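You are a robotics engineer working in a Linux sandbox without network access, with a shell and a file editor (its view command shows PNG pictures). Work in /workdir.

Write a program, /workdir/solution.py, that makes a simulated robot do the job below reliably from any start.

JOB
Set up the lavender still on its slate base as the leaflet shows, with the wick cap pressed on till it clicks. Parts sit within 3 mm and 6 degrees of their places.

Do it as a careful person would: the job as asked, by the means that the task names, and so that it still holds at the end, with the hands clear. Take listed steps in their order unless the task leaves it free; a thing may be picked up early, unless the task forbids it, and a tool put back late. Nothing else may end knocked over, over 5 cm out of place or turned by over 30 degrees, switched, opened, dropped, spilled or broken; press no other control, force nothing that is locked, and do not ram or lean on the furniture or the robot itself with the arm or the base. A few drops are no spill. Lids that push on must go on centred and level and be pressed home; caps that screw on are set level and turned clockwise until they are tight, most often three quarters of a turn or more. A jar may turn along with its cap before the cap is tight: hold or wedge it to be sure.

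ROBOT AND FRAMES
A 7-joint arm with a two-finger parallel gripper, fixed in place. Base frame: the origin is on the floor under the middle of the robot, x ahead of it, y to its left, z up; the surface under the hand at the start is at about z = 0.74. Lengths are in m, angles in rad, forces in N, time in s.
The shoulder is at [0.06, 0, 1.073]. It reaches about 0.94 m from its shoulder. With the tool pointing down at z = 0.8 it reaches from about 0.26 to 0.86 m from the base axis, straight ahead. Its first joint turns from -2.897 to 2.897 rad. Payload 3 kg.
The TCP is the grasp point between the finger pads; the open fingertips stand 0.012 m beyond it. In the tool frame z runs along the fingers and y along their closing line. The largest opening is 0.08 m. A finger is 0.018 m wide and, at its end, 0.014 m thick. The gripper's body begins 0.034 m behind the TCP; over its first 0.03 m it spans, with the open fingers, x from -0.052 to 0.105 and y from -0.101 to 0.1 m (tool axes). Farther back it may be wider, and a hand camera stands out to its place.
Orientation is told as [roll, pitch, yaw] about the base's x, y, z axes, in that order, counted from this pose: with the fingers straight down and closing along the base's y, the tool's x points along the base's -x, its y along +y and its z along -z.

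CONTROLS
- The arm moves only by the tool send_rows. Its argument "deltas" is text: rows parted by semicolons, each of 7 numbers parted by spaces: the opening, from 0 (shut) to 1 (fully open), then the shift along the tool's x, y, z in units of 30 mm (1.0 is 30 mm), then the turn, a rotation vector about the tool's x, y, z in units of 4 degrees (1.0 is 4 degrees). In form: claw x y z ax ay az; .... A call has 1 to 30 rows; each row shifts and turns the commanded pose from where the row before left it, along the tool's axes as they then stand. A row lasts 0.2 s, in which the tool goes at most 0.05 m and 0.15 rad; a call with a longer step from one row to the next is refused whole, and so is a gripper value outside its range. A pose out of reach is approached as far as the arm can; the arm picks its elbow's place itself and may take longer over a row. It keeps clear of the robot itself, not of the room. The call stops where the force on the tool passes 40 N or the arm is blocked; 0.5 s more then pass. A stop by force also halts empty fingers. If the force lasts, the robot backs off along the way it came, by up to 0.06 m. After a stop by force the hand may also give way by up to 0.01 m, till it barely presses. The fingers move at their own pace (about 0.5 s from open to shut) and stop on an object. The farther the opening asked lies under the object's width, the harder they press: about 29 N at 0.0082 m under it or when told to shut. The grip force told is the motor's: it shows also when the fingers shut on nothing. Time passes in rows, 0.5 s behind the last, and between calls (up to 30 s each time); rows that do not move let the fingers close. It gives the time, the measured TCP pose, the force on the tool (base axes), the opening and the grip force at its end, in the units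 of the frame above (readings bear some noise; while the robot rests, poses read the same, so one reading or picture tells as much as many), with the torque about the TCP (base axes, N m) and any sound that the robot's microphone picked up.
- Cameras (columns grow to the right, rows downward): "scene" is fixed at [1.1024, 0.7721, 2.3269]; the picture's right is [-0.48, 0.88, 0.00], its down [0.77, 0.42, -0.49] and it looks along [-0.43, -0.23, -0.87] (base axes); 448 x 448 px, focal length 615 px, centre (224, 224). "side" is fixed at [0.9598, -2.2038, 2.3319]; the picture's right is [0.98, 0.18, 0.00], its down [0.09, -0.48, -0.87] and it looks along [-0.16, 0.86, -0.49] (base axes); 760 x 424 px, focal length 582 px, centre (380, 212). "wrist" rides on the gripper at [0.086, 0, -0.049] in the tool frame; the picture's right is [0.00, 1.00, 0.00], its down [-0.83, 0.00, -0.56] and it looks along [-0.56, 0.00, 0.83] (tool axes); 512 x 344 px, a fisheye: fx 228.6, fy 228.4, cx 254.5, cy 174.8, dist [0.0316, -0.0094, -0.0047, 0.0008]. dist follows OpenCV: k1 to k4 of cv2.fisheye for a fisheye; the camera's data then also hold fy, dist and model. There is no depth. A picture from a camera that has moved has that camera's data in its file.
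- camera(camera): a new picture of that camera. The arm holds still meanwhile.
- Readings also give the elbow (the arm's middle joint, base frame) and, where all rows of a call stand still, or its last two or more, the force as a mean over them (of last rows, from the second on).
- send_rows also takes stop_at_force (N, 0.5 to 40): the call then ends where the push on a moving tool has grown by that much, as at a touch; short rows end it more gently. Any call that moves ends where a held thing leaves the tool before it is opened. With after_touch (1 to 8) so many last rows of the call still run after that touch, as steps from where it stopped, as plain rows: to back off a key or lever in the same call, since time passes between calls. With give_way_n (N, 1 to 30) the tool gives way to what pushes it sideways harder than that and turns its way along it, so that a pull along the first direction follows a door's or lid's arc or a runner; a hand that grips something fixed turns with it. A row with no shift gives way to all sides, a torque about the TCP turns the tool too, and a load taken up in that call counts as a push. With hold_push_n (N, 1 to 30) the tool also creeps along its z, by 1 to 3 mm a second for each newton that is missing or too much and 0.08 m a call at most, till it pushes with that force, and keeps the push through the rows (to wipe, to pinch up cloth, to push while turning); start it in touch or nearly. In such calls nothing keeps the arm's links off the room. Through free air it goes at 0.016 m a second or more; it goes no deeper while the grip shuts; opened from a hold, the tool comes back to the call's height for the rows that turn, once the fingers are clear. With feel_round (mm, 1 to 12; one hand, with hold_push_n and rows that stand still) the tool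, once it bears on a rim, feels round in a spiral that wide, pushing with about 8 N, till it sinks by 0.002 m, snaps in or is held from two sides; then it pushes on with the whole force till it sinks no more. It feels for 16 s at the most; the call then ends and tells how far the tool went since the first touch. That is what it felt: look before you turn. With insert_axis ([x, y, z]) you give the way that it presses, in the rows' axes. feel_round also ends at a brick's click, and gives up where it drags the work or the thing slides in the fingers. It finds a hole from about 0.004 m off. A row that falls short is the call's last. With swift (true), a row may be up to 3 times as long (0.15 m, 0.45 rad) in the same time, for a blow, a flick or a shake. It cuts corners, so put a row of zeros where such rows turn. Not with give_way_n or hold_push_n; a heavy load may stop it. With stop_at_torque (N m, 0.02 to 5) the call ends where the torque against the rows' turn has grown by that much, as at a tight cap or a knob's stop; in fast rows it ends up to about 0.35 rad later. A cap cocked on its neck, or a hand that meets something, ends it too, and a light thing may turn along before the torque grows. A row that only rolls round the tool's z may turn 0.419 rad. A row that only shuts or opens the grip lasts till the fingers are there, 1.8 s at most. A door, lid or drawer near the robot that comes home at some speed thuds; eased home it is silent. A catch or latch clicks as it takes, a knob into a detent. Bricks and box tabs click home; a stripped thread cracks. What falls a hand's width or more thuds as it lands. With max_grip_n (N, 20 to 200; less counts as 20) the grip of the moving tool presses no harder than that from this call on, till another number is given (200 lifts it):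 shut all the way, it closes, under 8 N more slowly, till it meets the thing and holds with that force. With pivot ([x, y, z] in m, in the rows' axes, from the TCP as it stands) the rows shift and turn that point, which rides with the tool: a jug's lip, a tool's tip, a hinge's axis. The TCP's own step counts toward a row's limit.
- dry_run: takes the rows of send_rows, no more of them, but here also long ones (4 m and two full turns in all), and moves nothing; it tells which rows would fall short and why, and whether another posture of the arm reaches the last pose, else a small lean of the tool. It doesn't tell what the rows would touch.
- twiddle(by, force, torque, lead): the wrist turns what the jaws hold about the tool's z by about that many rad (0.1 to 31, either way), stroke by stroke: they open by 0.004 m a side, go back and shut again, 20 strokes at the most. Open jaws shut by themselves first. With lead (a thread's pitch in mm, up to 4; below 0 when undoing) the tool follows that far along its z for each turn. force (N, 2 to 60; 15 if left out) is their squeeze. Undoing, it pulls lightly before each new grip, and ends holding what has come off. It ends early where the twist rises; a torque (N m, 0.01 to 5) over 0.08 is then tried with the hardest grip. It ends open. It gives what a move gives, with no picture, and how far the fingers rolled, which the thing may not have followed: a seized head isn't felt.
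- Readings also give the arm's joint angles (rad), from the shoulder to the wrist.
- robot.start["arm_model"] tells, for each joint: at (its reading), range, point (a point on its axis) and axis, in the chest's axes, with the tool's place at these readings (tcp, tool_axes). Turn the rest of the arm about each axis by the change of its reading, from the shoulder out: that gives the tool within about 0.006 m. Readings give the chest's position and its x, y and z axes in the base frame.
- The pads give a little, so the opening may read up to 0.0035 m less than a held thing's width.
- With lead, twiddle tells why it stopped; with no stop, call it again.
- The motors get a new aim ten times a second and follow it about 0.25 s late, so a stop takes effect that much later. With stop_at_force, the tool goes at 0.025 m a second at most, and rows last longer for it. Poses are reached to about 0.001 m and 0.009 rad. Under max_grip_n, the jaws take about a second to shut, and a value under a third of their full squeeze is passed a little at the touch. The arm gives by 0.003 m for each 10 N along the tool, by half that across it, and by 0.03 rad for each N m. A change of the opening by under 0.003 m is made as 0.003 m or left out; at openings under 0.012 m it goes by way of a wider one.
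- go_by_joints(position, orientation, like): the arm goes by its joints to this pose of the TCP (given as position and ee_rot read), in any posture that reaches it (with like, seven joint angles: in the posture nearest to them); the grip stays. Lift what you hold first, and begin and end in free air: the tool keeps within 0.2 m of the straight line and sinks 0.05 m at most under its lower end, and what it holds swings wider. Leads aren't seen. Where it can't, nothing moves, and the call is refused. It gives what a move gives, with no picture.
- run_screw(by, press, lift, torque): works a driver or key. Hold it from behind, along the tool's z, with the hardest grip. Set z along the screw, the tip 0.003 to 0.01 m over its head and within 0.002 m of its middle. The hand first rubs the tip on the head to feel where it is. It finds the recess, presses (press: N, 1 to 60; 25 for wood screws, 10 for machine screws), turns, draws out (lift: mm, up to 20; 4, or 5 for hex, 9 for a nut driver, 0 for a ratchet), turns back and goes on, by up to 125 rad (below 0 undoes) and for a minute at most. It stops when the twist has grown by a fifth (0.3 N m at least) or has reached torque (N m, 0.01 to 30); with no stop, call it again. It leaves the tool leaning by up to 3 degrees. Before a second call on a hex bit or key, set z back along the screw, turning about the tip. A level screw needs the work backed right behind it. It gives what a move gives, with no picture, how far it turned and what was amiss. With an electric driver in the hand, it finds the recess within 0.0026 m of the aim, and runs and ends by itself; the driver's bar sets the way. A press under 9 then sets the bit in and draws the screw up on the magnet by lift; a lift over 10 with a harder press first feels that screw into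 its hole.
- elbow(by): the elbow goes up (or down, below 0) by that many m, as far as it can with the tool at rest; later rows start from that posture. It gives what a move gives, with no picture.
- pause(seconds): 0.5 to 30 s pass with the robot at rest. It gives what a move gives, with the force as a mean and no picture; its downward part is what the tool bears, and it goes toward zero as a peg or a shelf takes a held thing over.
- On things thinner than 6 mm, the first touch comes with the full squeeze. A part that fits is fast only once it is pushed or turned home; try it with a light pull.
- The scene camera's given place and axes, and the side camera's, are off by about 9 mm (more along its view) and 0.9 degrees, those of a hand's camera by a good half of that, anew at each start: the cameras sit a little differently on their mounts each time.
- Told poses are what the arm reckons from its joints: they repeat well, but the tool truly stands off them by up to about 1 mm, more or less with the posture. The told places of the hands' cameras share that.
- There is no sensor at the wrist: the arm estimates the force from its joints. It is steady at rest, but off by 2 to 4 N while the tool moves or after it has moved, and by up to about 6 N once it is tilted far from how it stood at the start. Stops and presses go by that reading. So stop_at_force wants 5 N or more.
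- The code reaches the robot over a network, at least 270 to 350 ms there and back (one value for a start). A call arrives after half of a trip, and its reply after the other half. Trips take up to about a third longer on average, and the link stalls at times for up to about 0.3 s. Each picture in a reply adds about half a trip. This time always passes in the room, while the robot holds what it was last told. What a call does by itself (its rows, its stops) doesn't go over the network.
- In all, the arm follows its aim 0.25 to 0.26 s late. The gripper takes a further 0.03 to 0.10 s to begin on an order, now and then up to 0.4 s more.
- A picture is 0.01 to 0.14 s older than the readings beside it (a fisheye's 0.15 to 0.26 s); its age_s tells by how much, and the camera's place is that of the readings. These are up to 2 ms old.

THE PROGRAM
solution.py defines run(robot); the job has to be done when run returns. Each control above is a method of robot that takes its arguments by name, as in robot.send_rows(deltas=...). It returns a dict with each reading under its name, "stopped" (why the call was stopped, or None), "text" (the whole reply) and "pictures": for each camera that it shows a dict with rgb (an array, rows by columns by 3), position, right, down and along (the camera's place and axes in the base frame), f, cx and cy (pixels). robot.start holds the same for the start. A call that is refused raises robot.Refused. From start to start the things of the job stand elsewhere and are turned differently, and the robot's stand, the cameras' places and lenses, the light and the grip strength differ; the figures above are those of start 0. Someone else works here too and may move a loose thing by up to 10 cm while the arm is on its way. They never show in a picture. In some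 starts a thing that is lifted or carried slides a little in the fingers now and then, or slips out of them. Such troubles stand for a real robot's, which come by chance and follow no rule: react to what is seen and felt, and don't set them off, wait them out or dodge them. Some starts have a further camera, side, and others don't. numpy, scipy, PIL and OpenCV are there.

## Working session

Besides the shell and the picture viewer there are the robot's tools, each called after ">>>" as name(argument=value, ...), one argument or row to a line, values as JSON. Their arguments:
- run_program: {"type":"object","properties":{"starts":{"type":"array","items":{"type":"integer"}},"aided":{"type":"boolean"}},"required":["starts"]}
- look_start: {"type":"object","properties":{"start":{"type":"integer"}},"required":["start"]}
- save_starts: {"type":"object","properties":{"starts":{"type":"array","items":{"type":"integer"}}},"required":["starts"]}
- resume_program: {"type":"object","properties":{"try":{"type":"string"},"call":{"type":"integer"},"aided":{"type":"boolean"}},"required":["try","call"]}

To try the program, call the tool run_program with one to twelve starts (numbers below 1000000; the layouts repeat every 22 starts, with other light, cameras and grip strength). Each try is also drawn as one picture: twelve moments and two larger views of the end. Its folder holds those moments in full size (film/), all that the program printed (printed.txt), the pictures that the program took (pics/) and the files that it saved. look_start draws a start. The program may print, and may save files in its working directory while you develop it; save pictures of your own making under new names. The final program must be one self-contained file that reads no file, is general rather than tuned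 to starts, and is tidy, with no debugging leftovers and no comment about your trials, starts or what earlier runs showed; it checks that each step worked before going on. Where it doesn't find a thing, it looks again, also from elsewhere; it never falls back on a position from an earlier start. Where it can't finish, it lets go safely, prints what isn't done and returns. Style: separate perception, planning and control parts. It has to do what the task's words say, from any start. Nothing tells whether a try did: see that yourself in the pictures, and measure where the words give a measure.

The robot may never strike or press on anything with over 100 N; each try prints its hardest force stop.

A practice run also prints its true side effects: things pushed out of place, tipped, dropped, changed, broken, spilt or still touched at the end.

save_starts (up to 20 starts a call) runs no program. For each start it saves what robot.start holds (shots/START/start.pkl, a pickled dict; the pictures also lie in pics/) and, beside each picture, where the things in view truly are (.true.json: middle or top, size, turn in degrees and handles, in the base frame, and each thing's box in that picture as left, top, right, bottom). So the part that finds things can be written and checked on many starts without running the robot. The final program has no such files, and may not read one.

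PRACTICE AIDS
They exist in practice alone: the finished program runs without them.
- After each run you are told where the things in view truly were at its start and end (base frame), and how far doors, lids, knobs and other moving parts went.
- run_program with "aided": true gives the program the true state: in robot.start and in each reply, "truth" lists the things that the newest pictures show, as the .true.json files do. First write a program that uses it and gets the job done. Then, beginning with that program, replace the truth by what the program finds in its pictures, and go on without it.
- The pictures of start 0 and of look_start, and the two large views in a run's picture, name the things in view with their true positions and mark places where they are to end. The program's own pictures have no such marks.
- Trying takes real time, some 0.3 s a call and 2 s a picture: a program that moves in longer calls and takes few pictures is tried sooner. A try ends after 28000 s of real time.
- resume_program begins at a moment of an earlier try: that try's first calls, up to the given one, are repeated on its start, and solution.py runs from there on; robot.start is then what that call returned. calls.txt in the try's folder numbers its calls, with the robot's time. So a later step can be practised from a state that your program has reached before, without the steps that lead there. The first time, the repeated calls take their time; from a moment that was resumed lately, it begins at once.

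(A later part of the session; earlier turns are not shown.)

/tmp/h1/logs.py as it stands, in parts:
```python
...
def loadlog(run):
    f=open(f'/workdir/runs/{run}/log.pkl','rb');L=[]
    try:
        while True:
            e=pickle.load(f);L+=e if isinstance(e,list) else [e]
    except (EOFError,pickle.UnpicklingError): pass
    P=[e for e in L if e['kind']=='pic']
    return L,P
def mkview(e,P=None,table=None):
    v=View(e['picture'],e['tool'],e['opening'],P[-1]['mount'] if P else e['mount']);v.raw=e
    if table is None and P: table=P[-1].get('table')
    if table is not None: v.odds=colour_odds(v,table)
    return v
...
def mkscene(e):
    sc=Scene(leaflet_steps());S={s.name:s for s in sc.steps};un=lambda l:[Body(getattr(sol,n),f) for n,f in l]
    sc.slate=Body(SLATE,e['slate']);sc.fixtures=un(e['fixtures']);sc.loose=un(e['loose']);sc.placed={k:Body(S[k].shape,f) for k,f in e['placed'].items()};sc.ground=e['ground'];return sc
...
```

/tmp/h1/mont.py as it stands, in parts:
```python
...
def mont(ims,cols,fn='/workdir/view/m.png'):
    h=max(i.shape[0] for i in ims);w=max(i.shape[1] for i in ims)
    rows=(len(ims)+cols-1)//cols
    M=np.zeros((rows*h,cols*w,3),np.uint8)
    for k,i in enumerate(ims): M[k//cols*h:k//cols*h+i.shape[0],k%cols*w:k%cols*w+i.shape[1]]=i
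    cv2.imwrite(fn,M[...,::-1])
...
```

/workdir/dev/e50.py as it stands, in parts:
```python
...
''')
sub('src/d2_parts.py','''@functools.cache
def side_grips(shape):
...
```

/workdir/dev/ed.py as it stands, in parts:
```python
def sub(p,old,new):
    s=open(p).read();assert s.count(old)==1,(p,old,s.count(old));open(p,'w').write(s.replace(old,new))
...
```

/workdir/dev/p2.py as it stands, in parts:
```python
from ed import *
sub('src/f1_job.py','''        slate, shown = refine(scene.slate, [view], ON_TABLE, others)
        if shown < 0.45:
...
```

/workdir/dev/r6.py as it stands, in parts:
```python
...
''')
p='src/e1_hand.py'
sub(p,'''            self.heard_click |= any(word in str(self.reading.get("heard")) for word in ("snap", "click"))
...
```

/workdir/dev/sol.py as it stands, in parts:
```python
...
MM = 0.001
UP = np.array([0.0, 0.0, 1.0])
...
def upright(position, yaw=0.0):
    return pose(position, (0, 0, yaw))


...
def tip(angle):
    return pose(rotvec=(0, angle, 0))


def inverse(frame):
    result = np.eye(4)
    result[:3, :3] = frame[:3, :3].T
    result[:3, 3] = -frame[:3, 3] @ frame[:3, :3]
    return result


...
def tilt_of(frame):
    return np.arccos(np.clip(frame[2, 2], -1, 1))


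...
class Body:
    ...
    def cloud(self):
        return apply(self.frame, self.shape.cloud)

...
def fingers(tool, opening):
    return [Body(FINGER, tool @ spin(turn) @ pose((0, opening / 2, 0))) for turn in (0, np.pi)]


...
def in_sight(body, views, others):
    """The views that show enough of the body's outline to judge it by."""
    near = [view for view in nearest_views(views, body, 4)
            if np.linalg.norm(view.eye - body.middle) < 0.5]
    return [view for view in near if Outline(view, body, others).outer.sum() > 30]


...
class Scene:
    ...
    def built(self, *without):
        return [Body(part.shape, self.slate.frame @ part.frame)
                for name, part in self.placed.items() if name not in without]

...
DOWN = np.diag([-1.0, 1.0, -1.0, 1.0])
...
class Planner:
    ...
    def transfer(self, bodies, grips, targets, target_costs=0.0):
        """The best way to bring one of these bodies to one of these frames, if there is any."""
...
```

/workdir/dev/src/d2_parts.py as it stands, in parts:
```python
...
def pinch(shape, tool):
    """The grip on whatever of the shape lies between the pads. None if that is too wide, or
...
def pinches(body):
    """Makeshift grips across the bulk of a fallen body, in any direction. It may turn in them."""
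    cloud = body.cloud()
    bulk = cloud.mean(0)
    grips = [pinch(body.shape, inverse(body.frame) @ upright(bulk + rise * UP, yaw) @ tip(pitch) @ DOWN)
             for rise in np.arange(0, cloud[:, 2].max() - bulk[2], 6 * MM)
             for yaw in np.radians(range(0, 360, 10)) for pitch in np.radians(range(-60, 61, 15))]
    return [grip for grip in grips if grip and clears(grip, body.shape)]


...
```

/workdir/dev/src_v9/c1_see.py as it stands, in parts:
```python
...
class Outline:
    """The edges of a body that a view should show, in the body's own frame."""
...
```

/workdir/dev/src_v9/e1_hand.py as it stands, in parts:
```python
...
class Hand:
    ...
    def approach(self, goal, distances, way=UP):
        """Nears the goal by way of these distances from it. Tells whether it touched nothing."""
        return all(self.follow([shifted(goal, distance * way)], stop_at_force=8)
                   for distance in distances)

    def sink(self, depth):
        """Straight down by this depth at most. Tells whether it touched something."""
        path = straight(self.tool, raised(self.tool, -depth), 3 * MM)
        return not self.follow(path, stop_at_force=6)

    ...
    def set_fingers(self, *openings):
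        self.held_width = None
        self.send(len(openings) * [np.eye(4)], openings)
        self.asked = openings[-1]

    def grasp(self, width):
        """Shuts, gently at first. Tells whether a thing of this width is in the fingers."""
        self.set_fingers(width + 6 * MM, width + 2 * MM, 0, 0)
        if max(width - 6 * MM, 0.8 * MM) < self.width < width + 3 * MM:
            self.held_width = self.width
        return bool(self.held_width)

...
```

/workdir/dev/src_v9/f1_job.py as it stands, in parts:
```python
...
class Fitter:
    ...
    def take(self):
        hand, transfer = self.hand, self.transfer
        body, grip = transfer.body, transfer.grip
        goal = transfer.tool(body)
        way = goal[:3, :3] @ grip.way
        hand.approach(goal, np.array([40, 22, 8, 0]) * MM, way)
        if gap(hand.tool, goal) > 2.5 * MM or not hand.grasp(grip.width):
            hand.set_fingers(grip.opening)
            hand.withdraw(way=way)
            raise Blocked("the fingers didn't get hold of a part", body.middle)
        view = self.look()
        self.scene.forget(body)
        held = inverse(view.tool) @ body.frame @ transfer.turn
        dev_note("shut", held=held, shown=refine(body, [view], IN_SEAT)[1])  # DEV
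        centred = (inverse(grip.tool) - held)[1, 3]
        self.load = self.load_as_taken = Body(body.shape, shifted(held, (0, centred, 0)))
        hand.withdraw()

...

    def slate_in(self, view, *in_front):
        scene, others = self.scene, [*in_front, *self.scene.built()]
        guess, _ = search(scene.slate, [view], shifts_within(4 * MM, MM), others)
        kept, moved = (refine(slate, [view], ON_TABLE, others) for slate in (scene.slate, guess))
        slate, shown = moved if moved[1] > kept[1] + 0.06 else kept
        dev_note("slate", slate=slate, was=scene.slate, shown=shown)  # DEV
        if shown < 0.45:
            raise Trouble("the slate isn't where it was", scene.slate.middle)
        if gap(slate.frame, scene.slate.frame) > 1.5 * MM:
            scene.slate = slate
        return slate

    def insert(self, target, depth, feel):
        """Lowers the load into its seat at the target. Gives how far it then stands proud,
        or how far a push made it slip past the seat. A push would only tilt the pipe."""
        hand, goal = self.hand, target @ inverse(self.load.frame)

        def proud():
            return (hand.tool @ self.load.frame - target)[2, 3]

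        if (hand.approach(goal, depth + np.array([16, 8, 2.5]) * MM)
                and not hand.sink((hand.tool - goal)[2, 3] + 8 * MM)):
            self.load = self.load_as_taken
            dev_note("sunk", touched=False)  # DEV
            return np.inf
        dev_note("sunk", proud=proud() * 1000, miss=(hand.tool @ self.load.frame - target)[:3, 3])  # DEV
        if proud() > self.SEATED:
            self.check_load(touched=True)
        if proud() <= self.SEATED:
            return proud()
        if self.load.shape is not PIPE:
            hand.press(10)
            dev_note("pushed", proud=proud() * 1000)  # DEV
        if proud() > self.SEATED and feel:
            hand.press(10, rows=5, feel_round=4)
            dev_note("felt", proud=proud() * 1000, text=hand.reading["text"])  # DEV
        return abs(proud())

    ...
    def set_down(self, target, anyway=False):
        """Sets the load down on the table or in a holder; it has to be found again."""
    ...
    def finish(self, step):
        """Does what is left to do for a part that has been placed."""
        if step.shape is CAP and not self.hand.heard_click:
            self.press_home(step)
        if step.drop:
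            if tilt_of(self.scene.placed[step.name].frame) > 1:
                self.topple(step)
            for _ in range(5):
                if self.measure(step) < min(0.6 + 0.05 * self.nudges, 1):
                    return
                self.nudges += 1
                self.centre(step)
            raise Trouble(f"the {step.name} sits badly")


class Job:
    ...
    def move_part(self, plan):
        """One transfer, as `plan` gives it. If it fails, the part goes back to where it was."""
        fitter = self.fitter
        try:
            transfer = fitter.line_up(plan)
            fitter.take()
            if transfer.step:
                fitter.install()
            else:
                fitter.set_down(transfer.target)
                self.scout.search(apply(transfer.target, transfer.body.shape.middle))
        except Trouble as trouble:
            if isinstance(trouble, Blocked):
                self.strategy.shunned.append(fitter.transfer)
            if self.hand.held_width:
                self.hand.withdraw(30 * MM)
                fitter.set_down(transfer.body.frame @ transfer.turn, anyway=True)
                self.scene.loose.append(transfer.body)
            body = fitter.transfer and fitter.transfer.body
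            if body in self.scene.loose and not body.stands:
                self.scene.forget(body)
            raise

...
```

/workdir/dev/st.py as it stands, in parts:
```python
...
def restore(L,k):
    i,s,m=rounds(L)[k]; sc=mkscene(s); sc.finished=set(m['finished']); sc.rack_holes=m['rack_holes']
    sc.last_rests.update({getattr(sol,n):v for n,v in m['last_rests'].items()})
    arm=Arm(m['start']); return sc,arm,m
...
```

```bash
cd /workdir/dev; cat > e51.py <<'EOF'
from ed import *
sub('src/e1_hand.py','''    def grasp(self, width):
        """Shuts, gently at first. Tells whether a thing of this width is in the fingers."""
        self.set_fingers(width + 6 * MM, width + 2 * MM, 0, 0)
        if max(width - 6 * MM, 0.8 * MM) < self.width < width + 3 * MM:''','''    def grasp(self, grip):
        """Shuts, gently at first. Tells whether a thing of the grip's width is in the fingers."""
        self.set_fingers(grip.width + 6 * MM, grip.width + 2 * MM, 0, 0)
        if max(grip.width - grip.play, 0.8 * MM) < self.width < grip.width + 3 * MM:''')
sub('src/f1_job.py','not hand.grasp(grip.width):','not hand.grasp(grip):')
sub('src/f1_job.py','''        if (hand.approach(goal, depth + np.array([16, 8, 2.5]) * MM)
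                and not hand.sink((hand.tool - goal)[2, 3] + 8 * MM)):''','''        heights = [depth + height * MM for height in (16, 8, 2.5)]
        heights += [height * MM for height in (20, 8, 3) if depth > 30 * MM]
        if hand.approach(goal, heights) and not hand.sink((hand.tool - goal)[2, 3] + 8 * MM):''')
sub('src/f1_job.py','min(0.6 + 0.05 * self.nudges, 1)','min(0.4 + 0.08 * self.nudges, 1)')
sub('src/f1_job.py','''                fitter.set_down(transfer.target)
''','''                fitter.set_down(transfer.target, anyway=tilt_of(transfer.target) > 1)
''')
sub('src/d2_parts.py','''    bulk = cloud.mean(0)
    grips = [pinch(body.shape, inverse(body.frame) @ upright(bulk + rise * UP, yaw) @ tip(pitch) @ DOWN)
             for rise in np.arange(0, cloud[:, 2].max() - bulk[2], 6 * MM)
             for yaw in np.radians(range(0, 360, 10)) for pitch in np.radians(range(-60, 61, 15))]
''','''    bulk = cloud.mean(0)
    tools = [upright(bulk + rise * UP, yaw) @ tip(pitch) @ DOWN
             for rise in np.arange(0, cloud[:, 2].max() - bulk[2], 6 * MM)
             for yaw in np.radians(range(0, 360, 10)) for pitch in np.radians(range(-60, 61, 15))]
    grips = [pinch(body.shape, inverse(body.frame) @ tool) for tool in tools]
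''')
EOF
python e51.py; sh build.sh; python mkresume.py 026_start49 421
```

```text
round at 421 head
```

>>> resume_program(
  try="026_start49",
  call=421,
  aided=true,
)

```text
start 49: the program ran to its end; ended at 2453 s after 606 calls; force stops 0; side effects: none; picture: runs/027_start49/film.png
truly, at the start (base frame, m): slate base middle [0.527, 0.532, 0.751], turned -51.0 degrees; iron leg middle [0.168, 0.579, 0.785], turned -31.0 degrees; iron leg middle [0.203, 0.559, 0.785], turned -31.0 degrees; iron leg middle [0.237, 0.538, 0.785], turned -31.0 degrees; iron leg middle [0.191, 0.617, 0.785], turned -31.0 degrees; iron leg middle [0.225, 0.596, 0.785], turned -31.0 degrees; iron leg middle [0.26, 0.576, 0.785], turned -31.0 degrees; trivet ring middle [0.301, 0.706, 0.747], turned -53.0 degrees; trivet ring middle [0.164, 0.84, 0.747], turned 114.0 degrees; spirit burner middle [0.372, 0.5, 0.755], turned -166.0 degrees; small beaker middle [0.592, 0.672, 0.761], turned 62.0 degrees; copper boiler middle [0.768, 0.427, 0.777], turned -109.0 degrees; copper column middle [0.457, 0.404, 0.766], turned -124.0 degrees; lavender cartridge middle [0.497, 0.297, 0.753], turned 46.0 degrees; onion head middle [0.647, 0.326, 0.77], turned 37.0 degrees; cooling bucket middle [0.69, 0.111, 0.775], turned 145.0 degrees
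truly, at the end (base frame, m): slate base middle [0.527, 0.532, 0.751], turned -51.0 degrees; iron leg middle [0.519, 0.618, 0.783], turned -58.0 degrees; iron leg middle [0.489, 0.54, 0.783], turned -58.0 degrees; iron leg middle [0.437, 0.606, 0.783], turned -46.0 degrees; iron leg middle [0.609, 0.506, 0.783], turned -70.0 degrees; iron leg middle [0.528, 0.493, 0.783], turned -59.0 degrees; iron leg middle [0.581, 0.428, 0.783], turned -58.0 degrees; trivet ring middle [0.485, 0.591, 0.815], turned -51.0 degrees; trivet ring middle [0.57, 0.476, 0.815], turned 70.0 degrees; spirit burner middle [0.482, 0.589, 0.773], turned -169.0 degrees; small beaker middle [0.574, 0.475, 0.779], turned 0.0 degrees; copper boiler middle [0.482, 0.589, 0.851], turned -88.0 degrees; copper column middle [0.481, 0.589, 0.905], turned -114.0 degrees; lavender cartridge middle [0.482, 0.587, 0.906], turned 65.0 degrees; onion head middle [0.618, 0.171, 0.772], turned -49.0 degrees; cooling bucket middle [0.573, 0.474, 0.849], turned -178.0 degrees
At the head: the slate isn't where it was.
At the head: the slate isn't where it was.
At the head: the slate isn't where it was.
At the head: the slate isn't where it was.
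At the head: the slate isn't where it was.
At the head: the slate isn't where it was.
At the head: the slate isn't where it was.
At the head: the slate isn't where it was.
At the head: the slate isn't where it was.
At the head: a part slipped out of the fingers.
At the head: the slate isn't where it was.
Stopped: the head has been tried often enough.
['head', 'pipe']
```

```bash
cd /workdir/runs/027_start49; grep -v '^   c' log.txt | cut -c1-260 | head -80
```

```text
state placed 16 missing [] HEAD[0.683, 0.409, 0.765]t122
round at call 421
   pic 0 line_up 150MB
look [head] body=[664.3, 391.6, 780.7]/[-45.2, 115.3, 25.0] was=[664.5, 391.7, 780.7]/[-45.2, 115.3, 25.0] quality=0.753 grip=[-9.0, -2.2, 15.7]/[-63.3, 31.4, -114.2] cost=0.218 to=None
   pic 1 take 150MB
shut [head] held=[-13.5, 12.5, -1.1]/[63.2, -31.5, 114.3] shown=0.544
   pic 2 check_load 150MB
load [head] held=[-13.5, 13.1, -1.1]/[63.2, -31.5, 114.3] kept=0.421 merit=0.571 slid=[1.2, 0.2, 1.6]/[0.2, 0.1, -0.3] most=1.68
sunk [head] proud=0.0929 miss=[-0.1, -0.8, 0.1]
   pic 3 views_from 150MB
   pic 4 views_from 154MB
   pic 5 views_from 160MB
   pic 6 views_from 165MB
slate2 [head] slate=[525.7, 532.3, 740.6]/[0.0, 0.0, -51.1] was=[527.2, 532.2, 740.6]/[0.0, 0.0, -50.9] most=2.1
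stray [head] shape=HEAD body=[618.1, 170.6, 780.7]/[-8.6, 121.8, 4.8] quality=0.821 close=0.821 middle=[640.0, 180.0, 764.8]
scene placed 16 missing [] HEAD[0.643, 0.174, 0.765]t122
state placed 16 missing [] HEAD[0.643, 0.174, 0.765]t122
round at call 456
   pic 7 line_up 166MB
look [head] body=[618.2, 170.9, 780.7]/[-8.5, 121.8, 4.7] was=[618.1, 170.6, 780.7]/[-8.6, 121.8, 4.8] quality=0.841 grip=[-7.9, 0.0, 24.4]/[0.0, 100.0, 0.0] cost=10.6 to=head
   pic 8 take 166MB
shut [head] held=[22.4, 0.6, 12.6]/[0.2, -99.8, -0.3] shown=0.752
   pic 9 check_load 166MB
load [head] held=[22.4, 0.0, 12.6]/[0.2, -99.8, -0.3] kept=0.719 merit=0.73 slid=[-0.4, 0.2, -0.1]/[-0.0, -0.2, 0.1] most=0.53
slate [head] slate=[527.2, 532.2, 740.6]/[0.0, 0.0, -50.9] was=[527.2, 532.2, 740.6]/[0.0, 0.0, -50.9] shown=0
   pic 10 check_load 166MB
load [head] held=[22.4, 0.0, 12.6]/[0.2, -99.8, -0.3] kept=0.745 merit=0.745 slid=[-0.0, 0.1, -0.4]/[-0.0, -0.5, 0.6] most=0.689
sunk [head] proud=-0.371 miss=[-0.3, 1.0, -0.4]
trouble [head] what=the slate isn't where it was tool=[683.7, 166.3, 818.1]/[6.8, -136.9, -11.7]
before placed 16 missing ['head'] 
   pic 11 views_from 166MB
   pic 12 views_from 166MB
   pic 13 views_from 166MB
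   pic 14 views_from 169MB
slate2 [head] slate=[527.0, 532.0, 740.6]/[0.0, 0.0, -51.0] was=[527.2, 532.2, 740.6]/[0.0, 0.0, -50.9] most=0.483
fallen [head] quality=0.57 part=[0.8, -0.0, 0.0]/[0.0, 0.0, 0.0]
inspect [head] name=coil seated_shown=0.543 free_shown=0.56 off=0.666 part=[0.7, -2.0, -0.2]/[-0.1, -0.0, 2.2]
stray [head] shape=HEAD body=[618.3, 180.3, 780.7]/[4.9, 121.9, -2.7] quality=0.392 close=0.167 middle=[527.2, 532.2, 751.6]
scene placed 16 missing ['head'] 
   pic 15 views_from 171MB
   pic 16 views_from 171MB
   pic 17 views_from 172MB
   pic 18 views_from 172MB
slate2 [head] slate=[525.8, 532.6, 740.6]/[0.0, 0.0, -51.1] was=[527.2, 532.2, 740.6]/[0.0, 0.0, -50.9] most=1.81
stray [head] shape=HEAD body=[616.6, 179.6, 780.7]/[12.3, 121.5, 7.4] quality=0.846 close=0.846 middle=[643.7, 178.2, 764.8]
scene placed 16 missing [] HEAD[0.642, 0.18, 0.765]t122
state placed 16 missing [] HEAD[0.642, 0.18, 0.765]t122
round at call 510
   pic 19 line_up 173MB
look [head] body=[616.6, 179.2, 780.7]/[12.0, 121.6, 7.5] was=[616.6, 179.6, 780.7]/[12.3, 121.5, 7.4] quality=0.679 grip=[-7.9, 0.0, 24.4]/[0.0, 100.0, 0.0] cost=10 to=head
   pic 20 take 173MB
shut [head] held=[22.1, -0.2, 11.7]/[0.1, -100.0, 0.5] shown=0.753
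   pic 21 check_load 173MB
load [head] held=[22.1, 0.0, 11.7]/[0.1, -100.0, 0.5] kept=0.701 merit=0.701 slid=[-0.8, 0.2, 0.4]/[0.0, -0.9, -0.3] most=1.44
slate [head] slate=[527.2, 532.2, 740.6]/[0.0, 0.0, -50.9] was=[527.2, 532.2, 740.6]/[0.0, 0.0, -50.9] shown=0
   pic 22 check_load 173MB
load [head] held=[22.1, 0.0, 11.7]/[0.1, -100.0, 0.5] kept=0.751 merit=0.751 slid=[-0.8, 0.2, 0.2]/[-0.0, -0.8, 0.3] most=1.28
sunk [head] proud=-0.578 miss=[0.5, 0.2, -0.6]
trouble [head] what=the slate isn't where it was tool=[679.9, 166.4, 817.6]/[-1.7, -137.6, -14.6]
before placed 16 missing ['head'] 
   pic 23 views_from 173MB
   pic 24 views_from 173MB
   pic 25 views_from 173MB
   pic 26 views_from 175MB
slate2 [head] slate=[526.9, 532.0, 740.6]/[0.0, 0.0, -51.0] was=[527.2, 532.2, 740.6]/[0.0, 0.0, -50.9] most=0.501
fallen [head] quality=0.416 part=[0.7, -0.1, 0.0]/[0.0, 0.0, 0.0]
inspect [head] name=coil seated_shown=0.558 free_shown=0.551 off=0.654 part=[0.8, -1.9, -0.2]/[-0.1, -0.0, 1.9]
stray [head] shape=HEAD body=[618.8, 179.9, 780.7]/[16.2, 121.0, 5.2] quality=0.422 close=0.0925 middle=[527.2, 532.2, 751.6]
scene placed 16 missing ['head'] 
   pic 27 views_from 180MB
   pic 28 views_from 180MB
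   pic 29 views_from 180MB
   pic 30 views_from 180MB
slate2 [head] slate=[525.8, 532.5, 740.6]/[0.0, 0.0, -51.1] was=[527.2, 532.2, 740.6]/[0.0, 0.0, -50.9] most=1.81
stray [head] shape=HEAD body=[616.9, 179.5, 780.7]/[12.0, 121.6, 7.5] quality=0.854 close=0.854 middle=[644.2, 178.5, 764.8]
scene placed 16 missing [] HEAD[0.642, 0.18, 0.765]t122
state placed 16 missing [] HEAD[0.642, 0.18, 0.765]t122
round at call 564
   pic 31 line_up 180MB
look [head] body=[617.1, 179.4, 780.7]/[12.1, 121.6, 7.5] was=[616.9, 179.5, 780.7]/[12.0, 121.6, 7.5] quality=0.749 grip=[-7.9, 0.0, 24.4]/[0.0, 100.0, 0.0] cost=10 to=head
```

View /workdir/runs/027_start49/film.png

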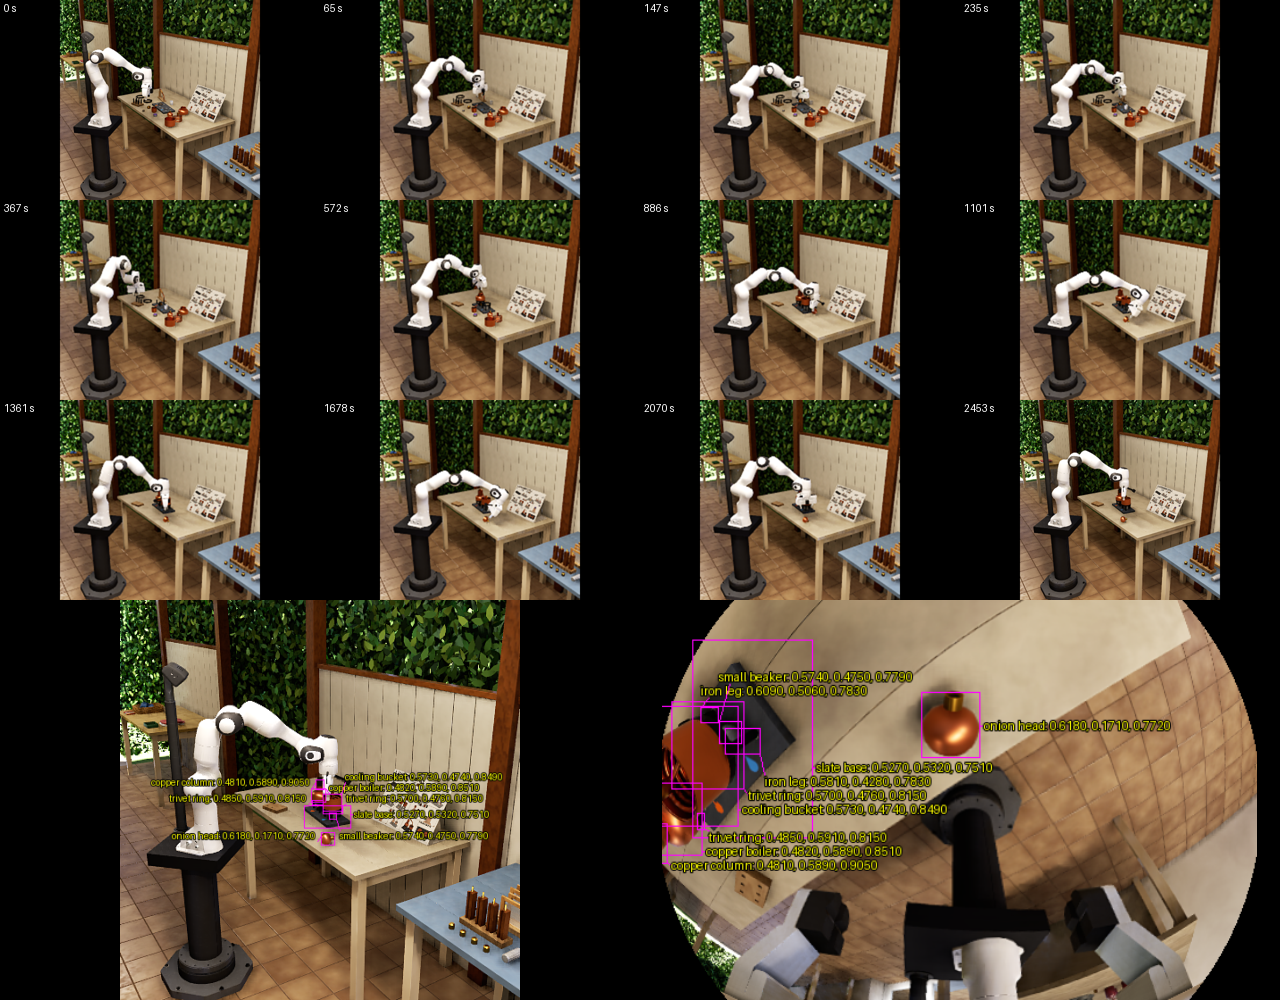

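```bash
cd /workdir/dev; cat > s35.py <<'EOF'
from st import *
L,P=loadlog('027_start49')
sc,arm,m=restore(L,1)
for n in (9,21):
    v=mkview(P[n],P);print(n,sol.Outline(v,sc.slate,sc.built()).outer.sum(),np.round(v.tool,2))
mont([np.asarray(P[n]['picture']['rgb']) for n in (0,1,2,9)],2)
cnt=[]
for run in ('026_start48','026_start52','026_start53','023_start40'):
    L,P=loadlog(run);last=None;st=None;c=[]
    for e in L:
        if e['kind']=='pic': last=e
        if e['kind']=='state': st=e
        if e['kind']=='slate':
            sc=mkscene(st);c.append(int(sol.Outline(mkview(last,P),sc.slate,sc.built()).outer.sum()))
    print(run,sorted(c)[:8])
EOF
python s35.py; sed -n 60,154p src/c1_see.py
```

```text
9 0 [[ 0.01 -1.   -0.06  0.48]
 [-0.17 -0.06  0.98  0.58]
 [-0.98 -0.   -0.17  0.99]
 [ 0.    0.    0.    1.  ]]
21 0 [[ 0.02 -1.   -0.05  0.48]
 [-0.17 -0.05  0.98  0.58]
 [-0.98 -0.01 -0.17  0.99]
 [ 0.    0.    0.    1.  ]]
026_start48 [49, 50, 70, 73, 86, 92, 94, 96]
026_start52 [53, 71, 75, 77, 81, 86, 92, 102]
026_start53 [51, 52, 57, 89, 90, 96, 97, 100]
023_start40 [39, 39, 40, 40, 44, 50, 53, 58]
    """The edges of a body that a view should show, in the body's own frame."""

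    def __init__(self, view, body, others=(), cell=1.5):
        self.view = view
        eye = apply(inverse(body.frame), view.eye)
        points, across = body.shape.edges(eye)
        placed = apply(body.frame, points)
        seen = np.flatnonzero(view.sees(placed, [body, *others]))
        seen = seen[thinned(view.project(placed[seen]), cell)]
        self.points, self.across = points[seen], across[seen]
        self.pixels = view.project(placed[seen])
        self.normals = unit(view.project(apply(body.frame, self.points + 1e-4 * self.across))
                            - self.pixels)
        rays = unit(self.points - eye)
        covered = [body.shape.blocks(self.points + side * 1.3 * MM * self.across - 0.2 * rays, rays)
                   for side in (1, -1)]
        self.outer = covered[0] != covered[1]
        self.weights = np.where(self.outer, 1.0, 0.5)

    def agreement(self, pixels):
        """How well the picture's edges run along the outline, were it at these pixels."""
        x, y = self.normals.T
        ridges = sample(self.view.ridges, pixels)
        return (ridges[..., 0] * (x * x - y * y) + ridges[..., 1] * 2 * x * y) @ self.weights

    def measure(self, frame, reach):
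        """For each point: how far (px) the picture's nearest edge lies from it, and how
        clear that edge is (0 to 1)."""
        pixels = self.view.project(apply(frame, self.points))
        offsets = np.arange(-reach - 0.75, reach + 1, 0.5)
        colours = sample(self.view.rgb, pixels[:, None] + offsets[:, None] * self.normals[:, None],
                         cv2.INTER_CUBIC)
        slope = np.linalg.norm(np.diff(colours, axis=1), axis=2) / 0.5
        before, middle, after = slope[:, :-2], slope[:, 1:-1], slope[:, 2:]
        places = offsets[1:-2] + 0.25
        peaks = middle * ((middle >= before) & (middle > after))
        best = np.argmax(np.sqrt(peaks) * np.exp(-(places / reach) ** 2), 1)
        before, peak, after = np.array([before, peaks, after])[:, np.arange(len(best)), best]
        fine = 0.25 * (after - before) / np.maximum(2 * peak - before - after, 1e-6)
        clarity = peak ** 2 / (peak ** 2 + (4 * self.view.grain) ** 2)
        return places[best] + np.clip(fine, -0.25, 0.25), clarity


def pixel_rates(outline, body):
    """How the outline's pixels move with each of the six changes of `Body.moved`."""
    here = outline.view.project(apply(body.frame, outline.points))
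    return np.stack([outline.view.project(apply(body.moved(change).frame, outline.points)) - here
                     for change in 1e-4 * np.eye(6)], -1) / 1e-4


def shifts_within(reach, step, rise=0.0):
    marks = np.arange(-reach, reach + step / 2, step)
    heights = np.linspace(-rise, rise, 1 + 2 * int(np.ceil(rise / step / 2)))
    shifts = grid(marks, marks, heights).reshape(-1, 3)
    return shifts[np.linalg.norm(shifts[:, :2], axis=1) < reach + step / 2]


def search(body, views, shifts, others=()):
    """The one of these shifts at which the pictures' edges agree best with the body."""
    score, weight = np.zeros(len(shifts)), 1e-6
    for view in views:
        outline = Outline(view, body, others, cell=3)
        if len(outline.points):
            points = apply(body.frame, outline.points)
            score += outline.agreement(view.project(points + shifts[:, None]))
            weight += outline.weights.sum()
    best = score.argmax()
    return Body(body.shape, shifted(body.frame, shifts[best])), score[best] / weight


def refine(body, views, leeway, others=(), reaches=(3, 2, 1.5, 1.5)):
    """Moves the body, within the leeway of the six changes, onto the pictures' edges.
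    Gives it back with the share of its outer edges that the pictures show."""
    start, change, leeway = body, np.zeros(6), np.asarray(leeway, float)
    for round_, reach in enumerate(reaches):
        if round_ % 2 == 0:
            outlines = [Outline(view, body, others) for view in views]
            outlines = [outline for outline in outlines if len(outline.points)]
            if not outlines:
                return start, 0.0
        rates = np.concatenate([np.einsum("pi,pik->pk", o.normals, pixel_rates(o, body))
                                for o in outlines]) * leeway
        misses, clarity = np.concatenate([o.measure(body.frame, reach) for o in outlines], 1)
        trust = clarity * np.concatenate([o.weights for o in outlines])
        step = np.zeros(6)
        for _ in range(6):
            weights = trust / (1 + ((misses - rates @ step) / (0.3 * reach)) ** 2) ** 2 / 4
            step = np.linalg.solve((rates.T * weights) @ rates + np.eye(6),
                                   (rates.T * weights) @ misses - change)
        change += step
        body = start.moved(change * leeway)
    outer = np.concatenate([o.outer for o in outlines])
    shown = clarity * (np.abs(misses - rates @ step) < 0.9)
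    return body, shown[outer].sum() / max(outer.sum(), 20)
```

View /workdir/view/m.png

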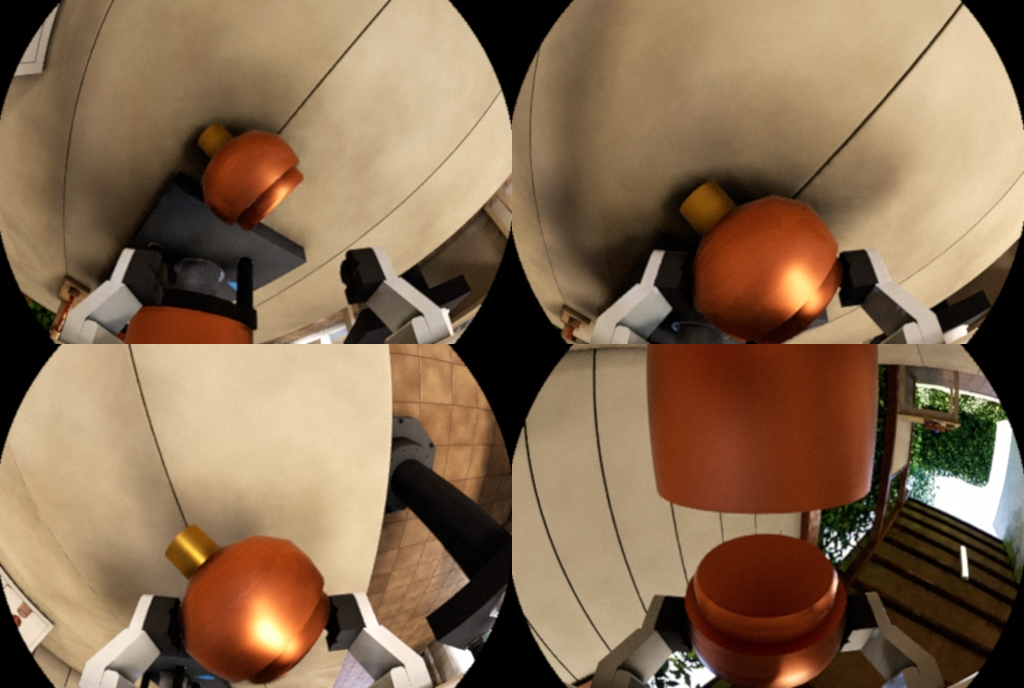

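```bash
cd /workdir/dev; cat > e52.py <<'EOF'
from ed import *
sub('src/f1_job.py','''    def slate_in(self, view, *in_front):
        scene, others = self.scene, [*in_front, *self.scene.built()]
''','''    def slate_in(self, view, *in_front):
        """The slate as the view shows it, or as it was last seen if it is out of sight."""
        scene, others = self.scene, [*in_front, *self.scene.built()]
        if not in_sight(scene.slate, [view], others):
            return scene.slate
''')
sub('src/f1_job.py','''            if isinstance(trouble, Blocked):
                self.strategy''','''            if isinstance(trouble, Blocked) or self.hand.held_width:
                self.strategy''')
EOF
python e52.py; sh build.sh; grep -n "def nearest_views" -A8 src/c3_find.py; python mkresume.py 026_start49 421
```

```text
170:def nearest_views(views, body, count):
171-    """The views that show the body largest."""
172-    showing = [view for view in views if view.sees(body.middle[None], [])[0]]
173-    return sorted(showing, key=lambda view: np.linalg.norm(view.eye - body.middle))[:count]
174-
175-
176-def around(frame, bodies):
177-    """The bodies that may hide something at this pose from a camera above it."""
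178-    return [body for body in bodies if level_gap(body.frame, frame) < body.shape.extent + 0.15]
round at 421 head
```

>>> resume_program(
  try="026_start49",
  call=421,
  aided=true,
)

```text
start 49: the program ran to its end; ended at 1089 s after 92 calls; force stops 0; side effects: none; picture: runs/028_start49/film.png
truly, at the start (base frame, m): slate base middle [0.527, 0.532, 0.751], turned -51.0 degrees; iron leg middle [0.168, 0.579, 0.785], turned -31.0 degrees; iron leg middle [0.203, 0.559, 0.785], turned -31.0 degrees; iron leg middle [0.237, 0.538, 0.785], turned -31.0 degrees; iron leg middle [0.191, 0.617, 0.785], turned -31.0 degrees; iron leg middle [0.225, 0.596, 0.785], turned -31.0 degrees; iron leg middle [0.26, 0.576, 0.785], turned -31.0 degrees; trivet ring middle [0.301, 0.706, 0.747], turned -53.0 degrees; trivet ring middle [0.164, 0.84, 0.747], turned 114.0 degrees; spirit burner middle [0.372, 0.5, 0.755], turned -166.0 degrees; small beaker middle [0.592, 0.672, 0.761], turned 62.0 degrees; copper boiler middle [0.768, 0.427, 0.777], turned -109.0 degrees; copper column middle [0.457, 0.404, 0.766], turned -124.0 degrees; lavender cartridge middle [0.497, 0.297, 0.753], turned 46.0 degrees; onion head middle [0.647, 0.326, 0.77], turned 37.0 degrees; cooling bucket middle [0.69, 0.111, 0.775], turned 145.0 degrees
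truly, at the end (base frame, m): slate base middle [0.527, 0.532, 0.751], turned -51.0 degrees; iron leg middle [0.609, 0.506, 0.783], turned -70.0 degrees; iron leg middle [0.581, 0.428, 0.783], turned -58.0 degrees; trivet ring middle [0.485, 0.591, 0.815], turned -51.0 degrees; trivet ring middle [0.57, 0.476, 0.815], turned 70.0 degrees; small beaker middle [0.574, 0.475, 0.779], turned 0.0 degrees; copper boiler middle [0.482, 0.589, 0.851], turned -88.0 degrees; copper column middle [0.481, 0.589, 0.905], turned -114.0 degrees; onion head middle [0.481, 0.588, 0.952], turned 42.0 degrees; cooling bucket middle [0.573, 0.474, 0.849], turned -178.0 degrees; cooling coil middle [0.573, 0.475, 0.869], turned -49.0 degrees; swan neck pipe middle [0.527, 0.531, 0.953], turned -51.0 degrees
[]
```

```bash
cd /workdir/dev; cat > s36.py <<'EOF'
from st import *
for run in ('026_start48','026_start52','026_start53','023_start40','026_start50','026_start55'):
    L,P=loadlog(run);last=None;st=None;c=[];n=0
    for e in L:
        if e['kind']=='pic': last=e
        if e['kind']=='state': st=e
        if e['kind']=='slate':
            sc=mkscene(st);v=mkview(last,P);n+=1
            if not sol.in_sight(sc.slate,[v],sc.built()): c.append((e['step'],int(sol.Outline(v,sc.slate,sc.built()).outer.sum())))
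    print(run,n,c)
EOF
python s36.py; cat > e53.py <<'EOF'
from ed import *
sub('src/f1_job.py','''        if not in_sight(scene.slate, [view], others):
            return scene.slate
''','''        if Outline(view, scene.slate, others).outer.sum() < 15:
            return scene.slate
''')
EOF
python e53.py; sh build.sh; python mkresume.py 026_start54 505
```

```text
026_start48 36 []
026_start52 37 [('leg 6', 81), ('leg 6', 86)]
026_start53 37 [('drop ring', 154)]
023_start40 38 [('wick cap', 128), ('leg 2', 76), ('leg 2', 63)]
026_start50 36 [('pipe', 29)]
026_start55 36 [('wick cap', 154), ('leg 2', 148), ('leg 6', 103), ('leg 6', 111)]
round at 505 cartridge
```

>>> resume_program(
  try="026_start54",
  call=505,
  aided=true,
)

```text
start 54: the program ran to its end; ended at 1569 s after 148 calls; force stops 0; side effects: none; picture: runs/029_start54/film.png
truly, at the start (base frame, m): slate base middle [0.595, 0.53, 0.751], turned -122.0 degrees; iron leg middle [0.189, 0.542, 0.785], turned -47.0 degrees; iron leg middle [0.216, 0.513, 0.785], turned -47.0 degrees; iron leg middle [0.243, 0.484, 0.785], turned -47.0 degrees; iron leg middle [0.221, 0.572, 0.785], turned -47.0 degrees; iron leg middle [0.248, 0.543, 0.785], turned -47.0 degrees; iron leg middle [0.276, 0.514, 0.785], turned -47.0 degrees; trivet ring middle [0.316, 0.627, 0.747], turned -49.0 degrees; trivet ring middle [0.08, 0.657, 0.747], turned -159.0 degrees; spirit burner middle [0.366, 0.425, 0.755], turned -124.0 degrees; small beaker middle [0.459, 0.329, 0.761], turned -153.0 degrees; copper boiler middle [0.708, 0.309, 0.777], turned -30.0 degrees; copper column middle [0.535, 0.238, 0.766], turned -106.0 degrees; lavender cartridge middle [0.416, 0.256, 0.753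], turned 131.0 degrees; onion head middle [0.6, 0.165, 0.77], turned -145.0 degrees; cooling bucket middle [0.7, 0.069, 0.775], turned 45.0 degrees
truly, at the end (base frame, m): slate base middle [0.595, 0.53, 0.751], turned -122.0 degrees; iron leg middle [0.558, 0.517, 0.783], turned -85.0 degrees; iron leg middle [0.513, 0.447, 0.783], turned -74.0 degrees; iron leg middle [0.635, 0.64, 0.783], turned 178.0 degrees; iron leg middle [0.59, 0.569, 0.783], turned -85.0 degrees; iron leg middle [0.596, 0.444, 0.783], turned -85.0 degrees; iron leg middle [0.673, 0.566, 0.783], turned -158.0 degrees; trivet ring middle [0.559, 0.468, 0.815], turned -122.0 degrees; trivet ring middle [0.631, 0.59, 0.815], turned 118.0 degrees; spirit burner middle [0.633, 0.592, 0.773], turned 131.0 degrees; small beaker middle [0.556, 0.469, 0.779], turned -156.0 degrees; copper boiler middle [0.633, 0.593, 0.851], turned -9.0 degrees; copper column middle [0.633, 0.592, 0.905], turned 131.0 degrees; lavender cartridge middle [0.633, 0.59, 0.906], turned -51.0 degrees; onion head middle [0.633, 0.591, 0.952], turned 159.0 degrees; cooling bucket middle [0.557, 0.468, 0.849], turned 78.0 degrees
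[]
```

```bash
cd /workdir/runs/029_start54; grep -v '^   [cp]' log.txt | cut -c1-220 | head -70
```

```text
state placed 15 missing [] CARTRIDGE[0.759, 0.383, 0.762]t90
round at call 505
look [cartridge] body=[770.5, 386.8, 762.3]/[118.8, 16.6, -118.8] was=[770.4, 386.7, 762.3]/[119.1, 16.0, -119.1] quality=0.683 grip=[-12.1, 1.5, 12.2]/[118.9, 28.5, 91.3] cost=2.9 to=None
shut [cartridge] held=[-8.5, -5.7, 14.5]/[-118.6, -28.8, -91.3] shown=0.648
load [cartridge] held=[-8.5, -5.7, 14.5]/[-118.6, -28.8, -91.3] kept=0.676 merit=0.676 slid=[0.4, -0.3, 0.0]/[0.0, 0.0, 0.0] most=0.406
sunk [cartridge] proud=0.134 miss=[0.4, 0.3, 0.1]
slate2 [cartridge] slate=[595.4, 528.2, 740.3]/[-0.0, -0.0, -122.7] was=[595.3, 529.4, 740.3]/[-0.0, -0.0, -122.7] most=1.16
stray [cartridge] shape=CARTRIDGE body=[410.7, 573.5, 762.3]/[-110.4, 29.6, 110.4] quality=0.714 close=0.714 middle=[400.0, 580.0, 762.3]
scene placed 15 missing [] CARTRIDGE[0.4, 0.58, 0.762]t90
state placed 15 missing [] CARTRIDGE[0.4, 0.58, 0.762]t90
round at call 538
look [cartridge] body=[410.8, 573.4, 762.3]/[-110.2, 29.8, 110.2] was=[410.7, 573.5, 762.3]/[-110.4, 29.6, 110.4] quality=0.695 grip=[-9.6, 0.0, 18.0]/[0.0, 130.0, 0.0] cost=9.14 to=None
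shut [cartridge] held=[7.9, 0.2, 19.4]/[0.2, -130.1, 0.1] shown=0.687
load [cartridge] held=[7.9, 0.0, 19.4]/[0.2, -130.1, 0.1] kept=0.68 merit=0.68 slid=[-0.2, 0.4, 0.2]/[0.0, -0.7, 0.0] most=0.661
sunk [cartridge] proud=-0.647 miss=[1.2, 0.0, -0.6]
slate2 [cartridge] slate=[596.6, 529.1, 740.3]/[-0.0, -0.0, -122.7] was=[595.3, 529.4, 740.3]/[-0.0, -0.0, -122.7] most=1.34
stray [cartridge] shape=CARTRIDGE body=[477.4, 283.9, 740.3]/[1.8, -1.4, 0.3] quality=0.686 close=0.686 middle=[480.0, 280.0, 760.4]
scene placed 15 missing [] CARTRIDGE[0.477, 0.284, 0.752]t2
state placed 15 missing [] CARTRIDGE[0.477, 0.284, 0.752]t2
round at call 569
look [cartridge] body=[477.6, 283.9, 740.3]/[1.8, -1.4, 0.3] was=[477.4, 283.9, 740.3]/[1.8, -1.4, 0.3] quality=0.784 grip=[0.0, 0.0, 26.3]/[-0.0, -164.0, -0.0] cost=2.53 to=cartridge
shut [cartridge] held=[-7.4, -0.3, 24.6]/[0.4, 163.8, 0.1] shown=0.742
load [cartridge] held=[-7.4, 0.0, 24.6]/[0.4, 163.8, 0.1] kept=0.551 merit=0.555 slid=[-1.1, 0.2, 0.8]/[0.0, 0.8, -0.0] most=1.2
slate [cartridge] slate=[594.4, 529.7, 740.3]/[-0.0, -0.0, -122.7] was=[595.3, 529.4, 740.3]/[-0.0, -0.0, -122.7] shown=0.929
state placed 16 missing [] 
round at call 590
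slate [cartridge] slate=[594.5, 529.9, 740.3]/[-0.0, -0.0, -122.7] was=[595.3, 529.4, 740.3]/[-0.0, -0.0, -122.7] shown=0.927
measure [cartridge] off=[-2.5, 0.0, -0.0]/[0.0, -0.0, -24.0] shown=0.596 misfit=0.85
slate [cartridge] slate=[594.5, 529.6, 740.3]/[-0.0, -0.0, -122.7] was=[595.3, 529.4, 740.3]/[-0.0, -0.0, -122.7] shown=0.942
measure [cartridge] off=[0.5, 0.6, -0.0]/[0.0, -0.0, -24.0] shown=0.793 misfit=0.257
state placed 16 missing [] 
round at call 603
look [head] body=[600.0, 164.5, 740.3]/[0.0, 0.0, 0.0] was=[600.3, 164.0, 740.3]/[0.0, 0.0, 0.0] quality=0.898 grip=[0.0, 0.0, 62.3]/[0.0, 164.0, 0.0] cost=2.12 to=head
shut [head] held=[17.1, -0.4, 59.8]/[0.1, -164.0, 0.3] shown=0.64
load [head] held=[17.1, 0.0, 59.8]/[0.1, -164.0, 0.3] kept=0.719 merit=0.719 slid=[0.9, 0.3, -0.2]/[-0.1, -0.0, 0.1] most=0.954
slate [head] slate=[595.0, 529.6, 740.3]/[-0.0, -0.0, -122.7] was=[595.3, 529.4, 740.3]/[-0.0, -0.0, -122.7] shown=0.952
sunk [head] proud=0.248 miss=[0.2, 0.1, 0.2]
slate [head] slate=[594.8, 529.7, 740.3]/[-0.0, -0.0, -122.7] was=[595.3, 529.4, 740.3]/[-0.0, -0.0, -122.7] shown=0.929
measure [head] off=[0.8, -0.4, -0.0]/[-0.0, -0.0, 168.0] shown=0.736 misfit=0.29
state placed 17 missing [] 
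round at call 623
state placed 17 missing [] 
round at call 623
look [pipe] body=[398.4, 785.5, 752.3]/[0.0, 0.0, -21.1] was=[400.1, 784.9, 752.3]/[0.0, 0.0, -21.2] quality=0.756 grip=[-5.0, 0.0, 84.4]/[-157.1, 11.8, 0.0] cost=4.58 to=pipe
shut [pipe] held=[7.1, 32.0, 78.9]/[157.0, -11.9, -0.2] shown=0.717
load [pipe] held=[7.1, 31.4, 78.9]/[157.0, -11.9, -0.2] kept=0.721 merit=0.721 slid=[0.8, 0.4, -0.6]/[0.2, -0.1, 0.1] most=0.809
slate [pipe] slate=[595.4, 529.3, 740.3]/[-0.0, -0.0, -122.7] was=[595.3, 529.4, 740.3]/[-0.0, -0.0, -122.7] shown=0.894
sunk [pipe] proud=-0.247 miss=[0.2, -0.1, -0.2]
slate [pipe] slate=[595.3, 529.3, 740.3]/[-0.0, -0.0, -122.7] was=[595.3, 529.4, 740.3]/[-0.0, -0.0, -122.7] shown=0.889
measure [pipe] off=[0.6, 0.1, 0.0]/[-0.0, -0.0, -0.0] shown=0.801 misfit=0.192
state placed 18 missing [] 
round at call 642
slate2 [pipe] slate=[595.4, 529.7, 740.3]/[-0.0, -0.0, -122.7] was=[595.3, 529.4, 740.3]/[-0.0, -0.0, -122.7] most=0.347
inspect [pipe] name=pipe seated_shown=0.846 free_shown=0.845 off=0.146 part=[0.4, 0.2, 0.1]/[-0.0, -0.1, -0.1]
scene placed 18 missing [] 
```

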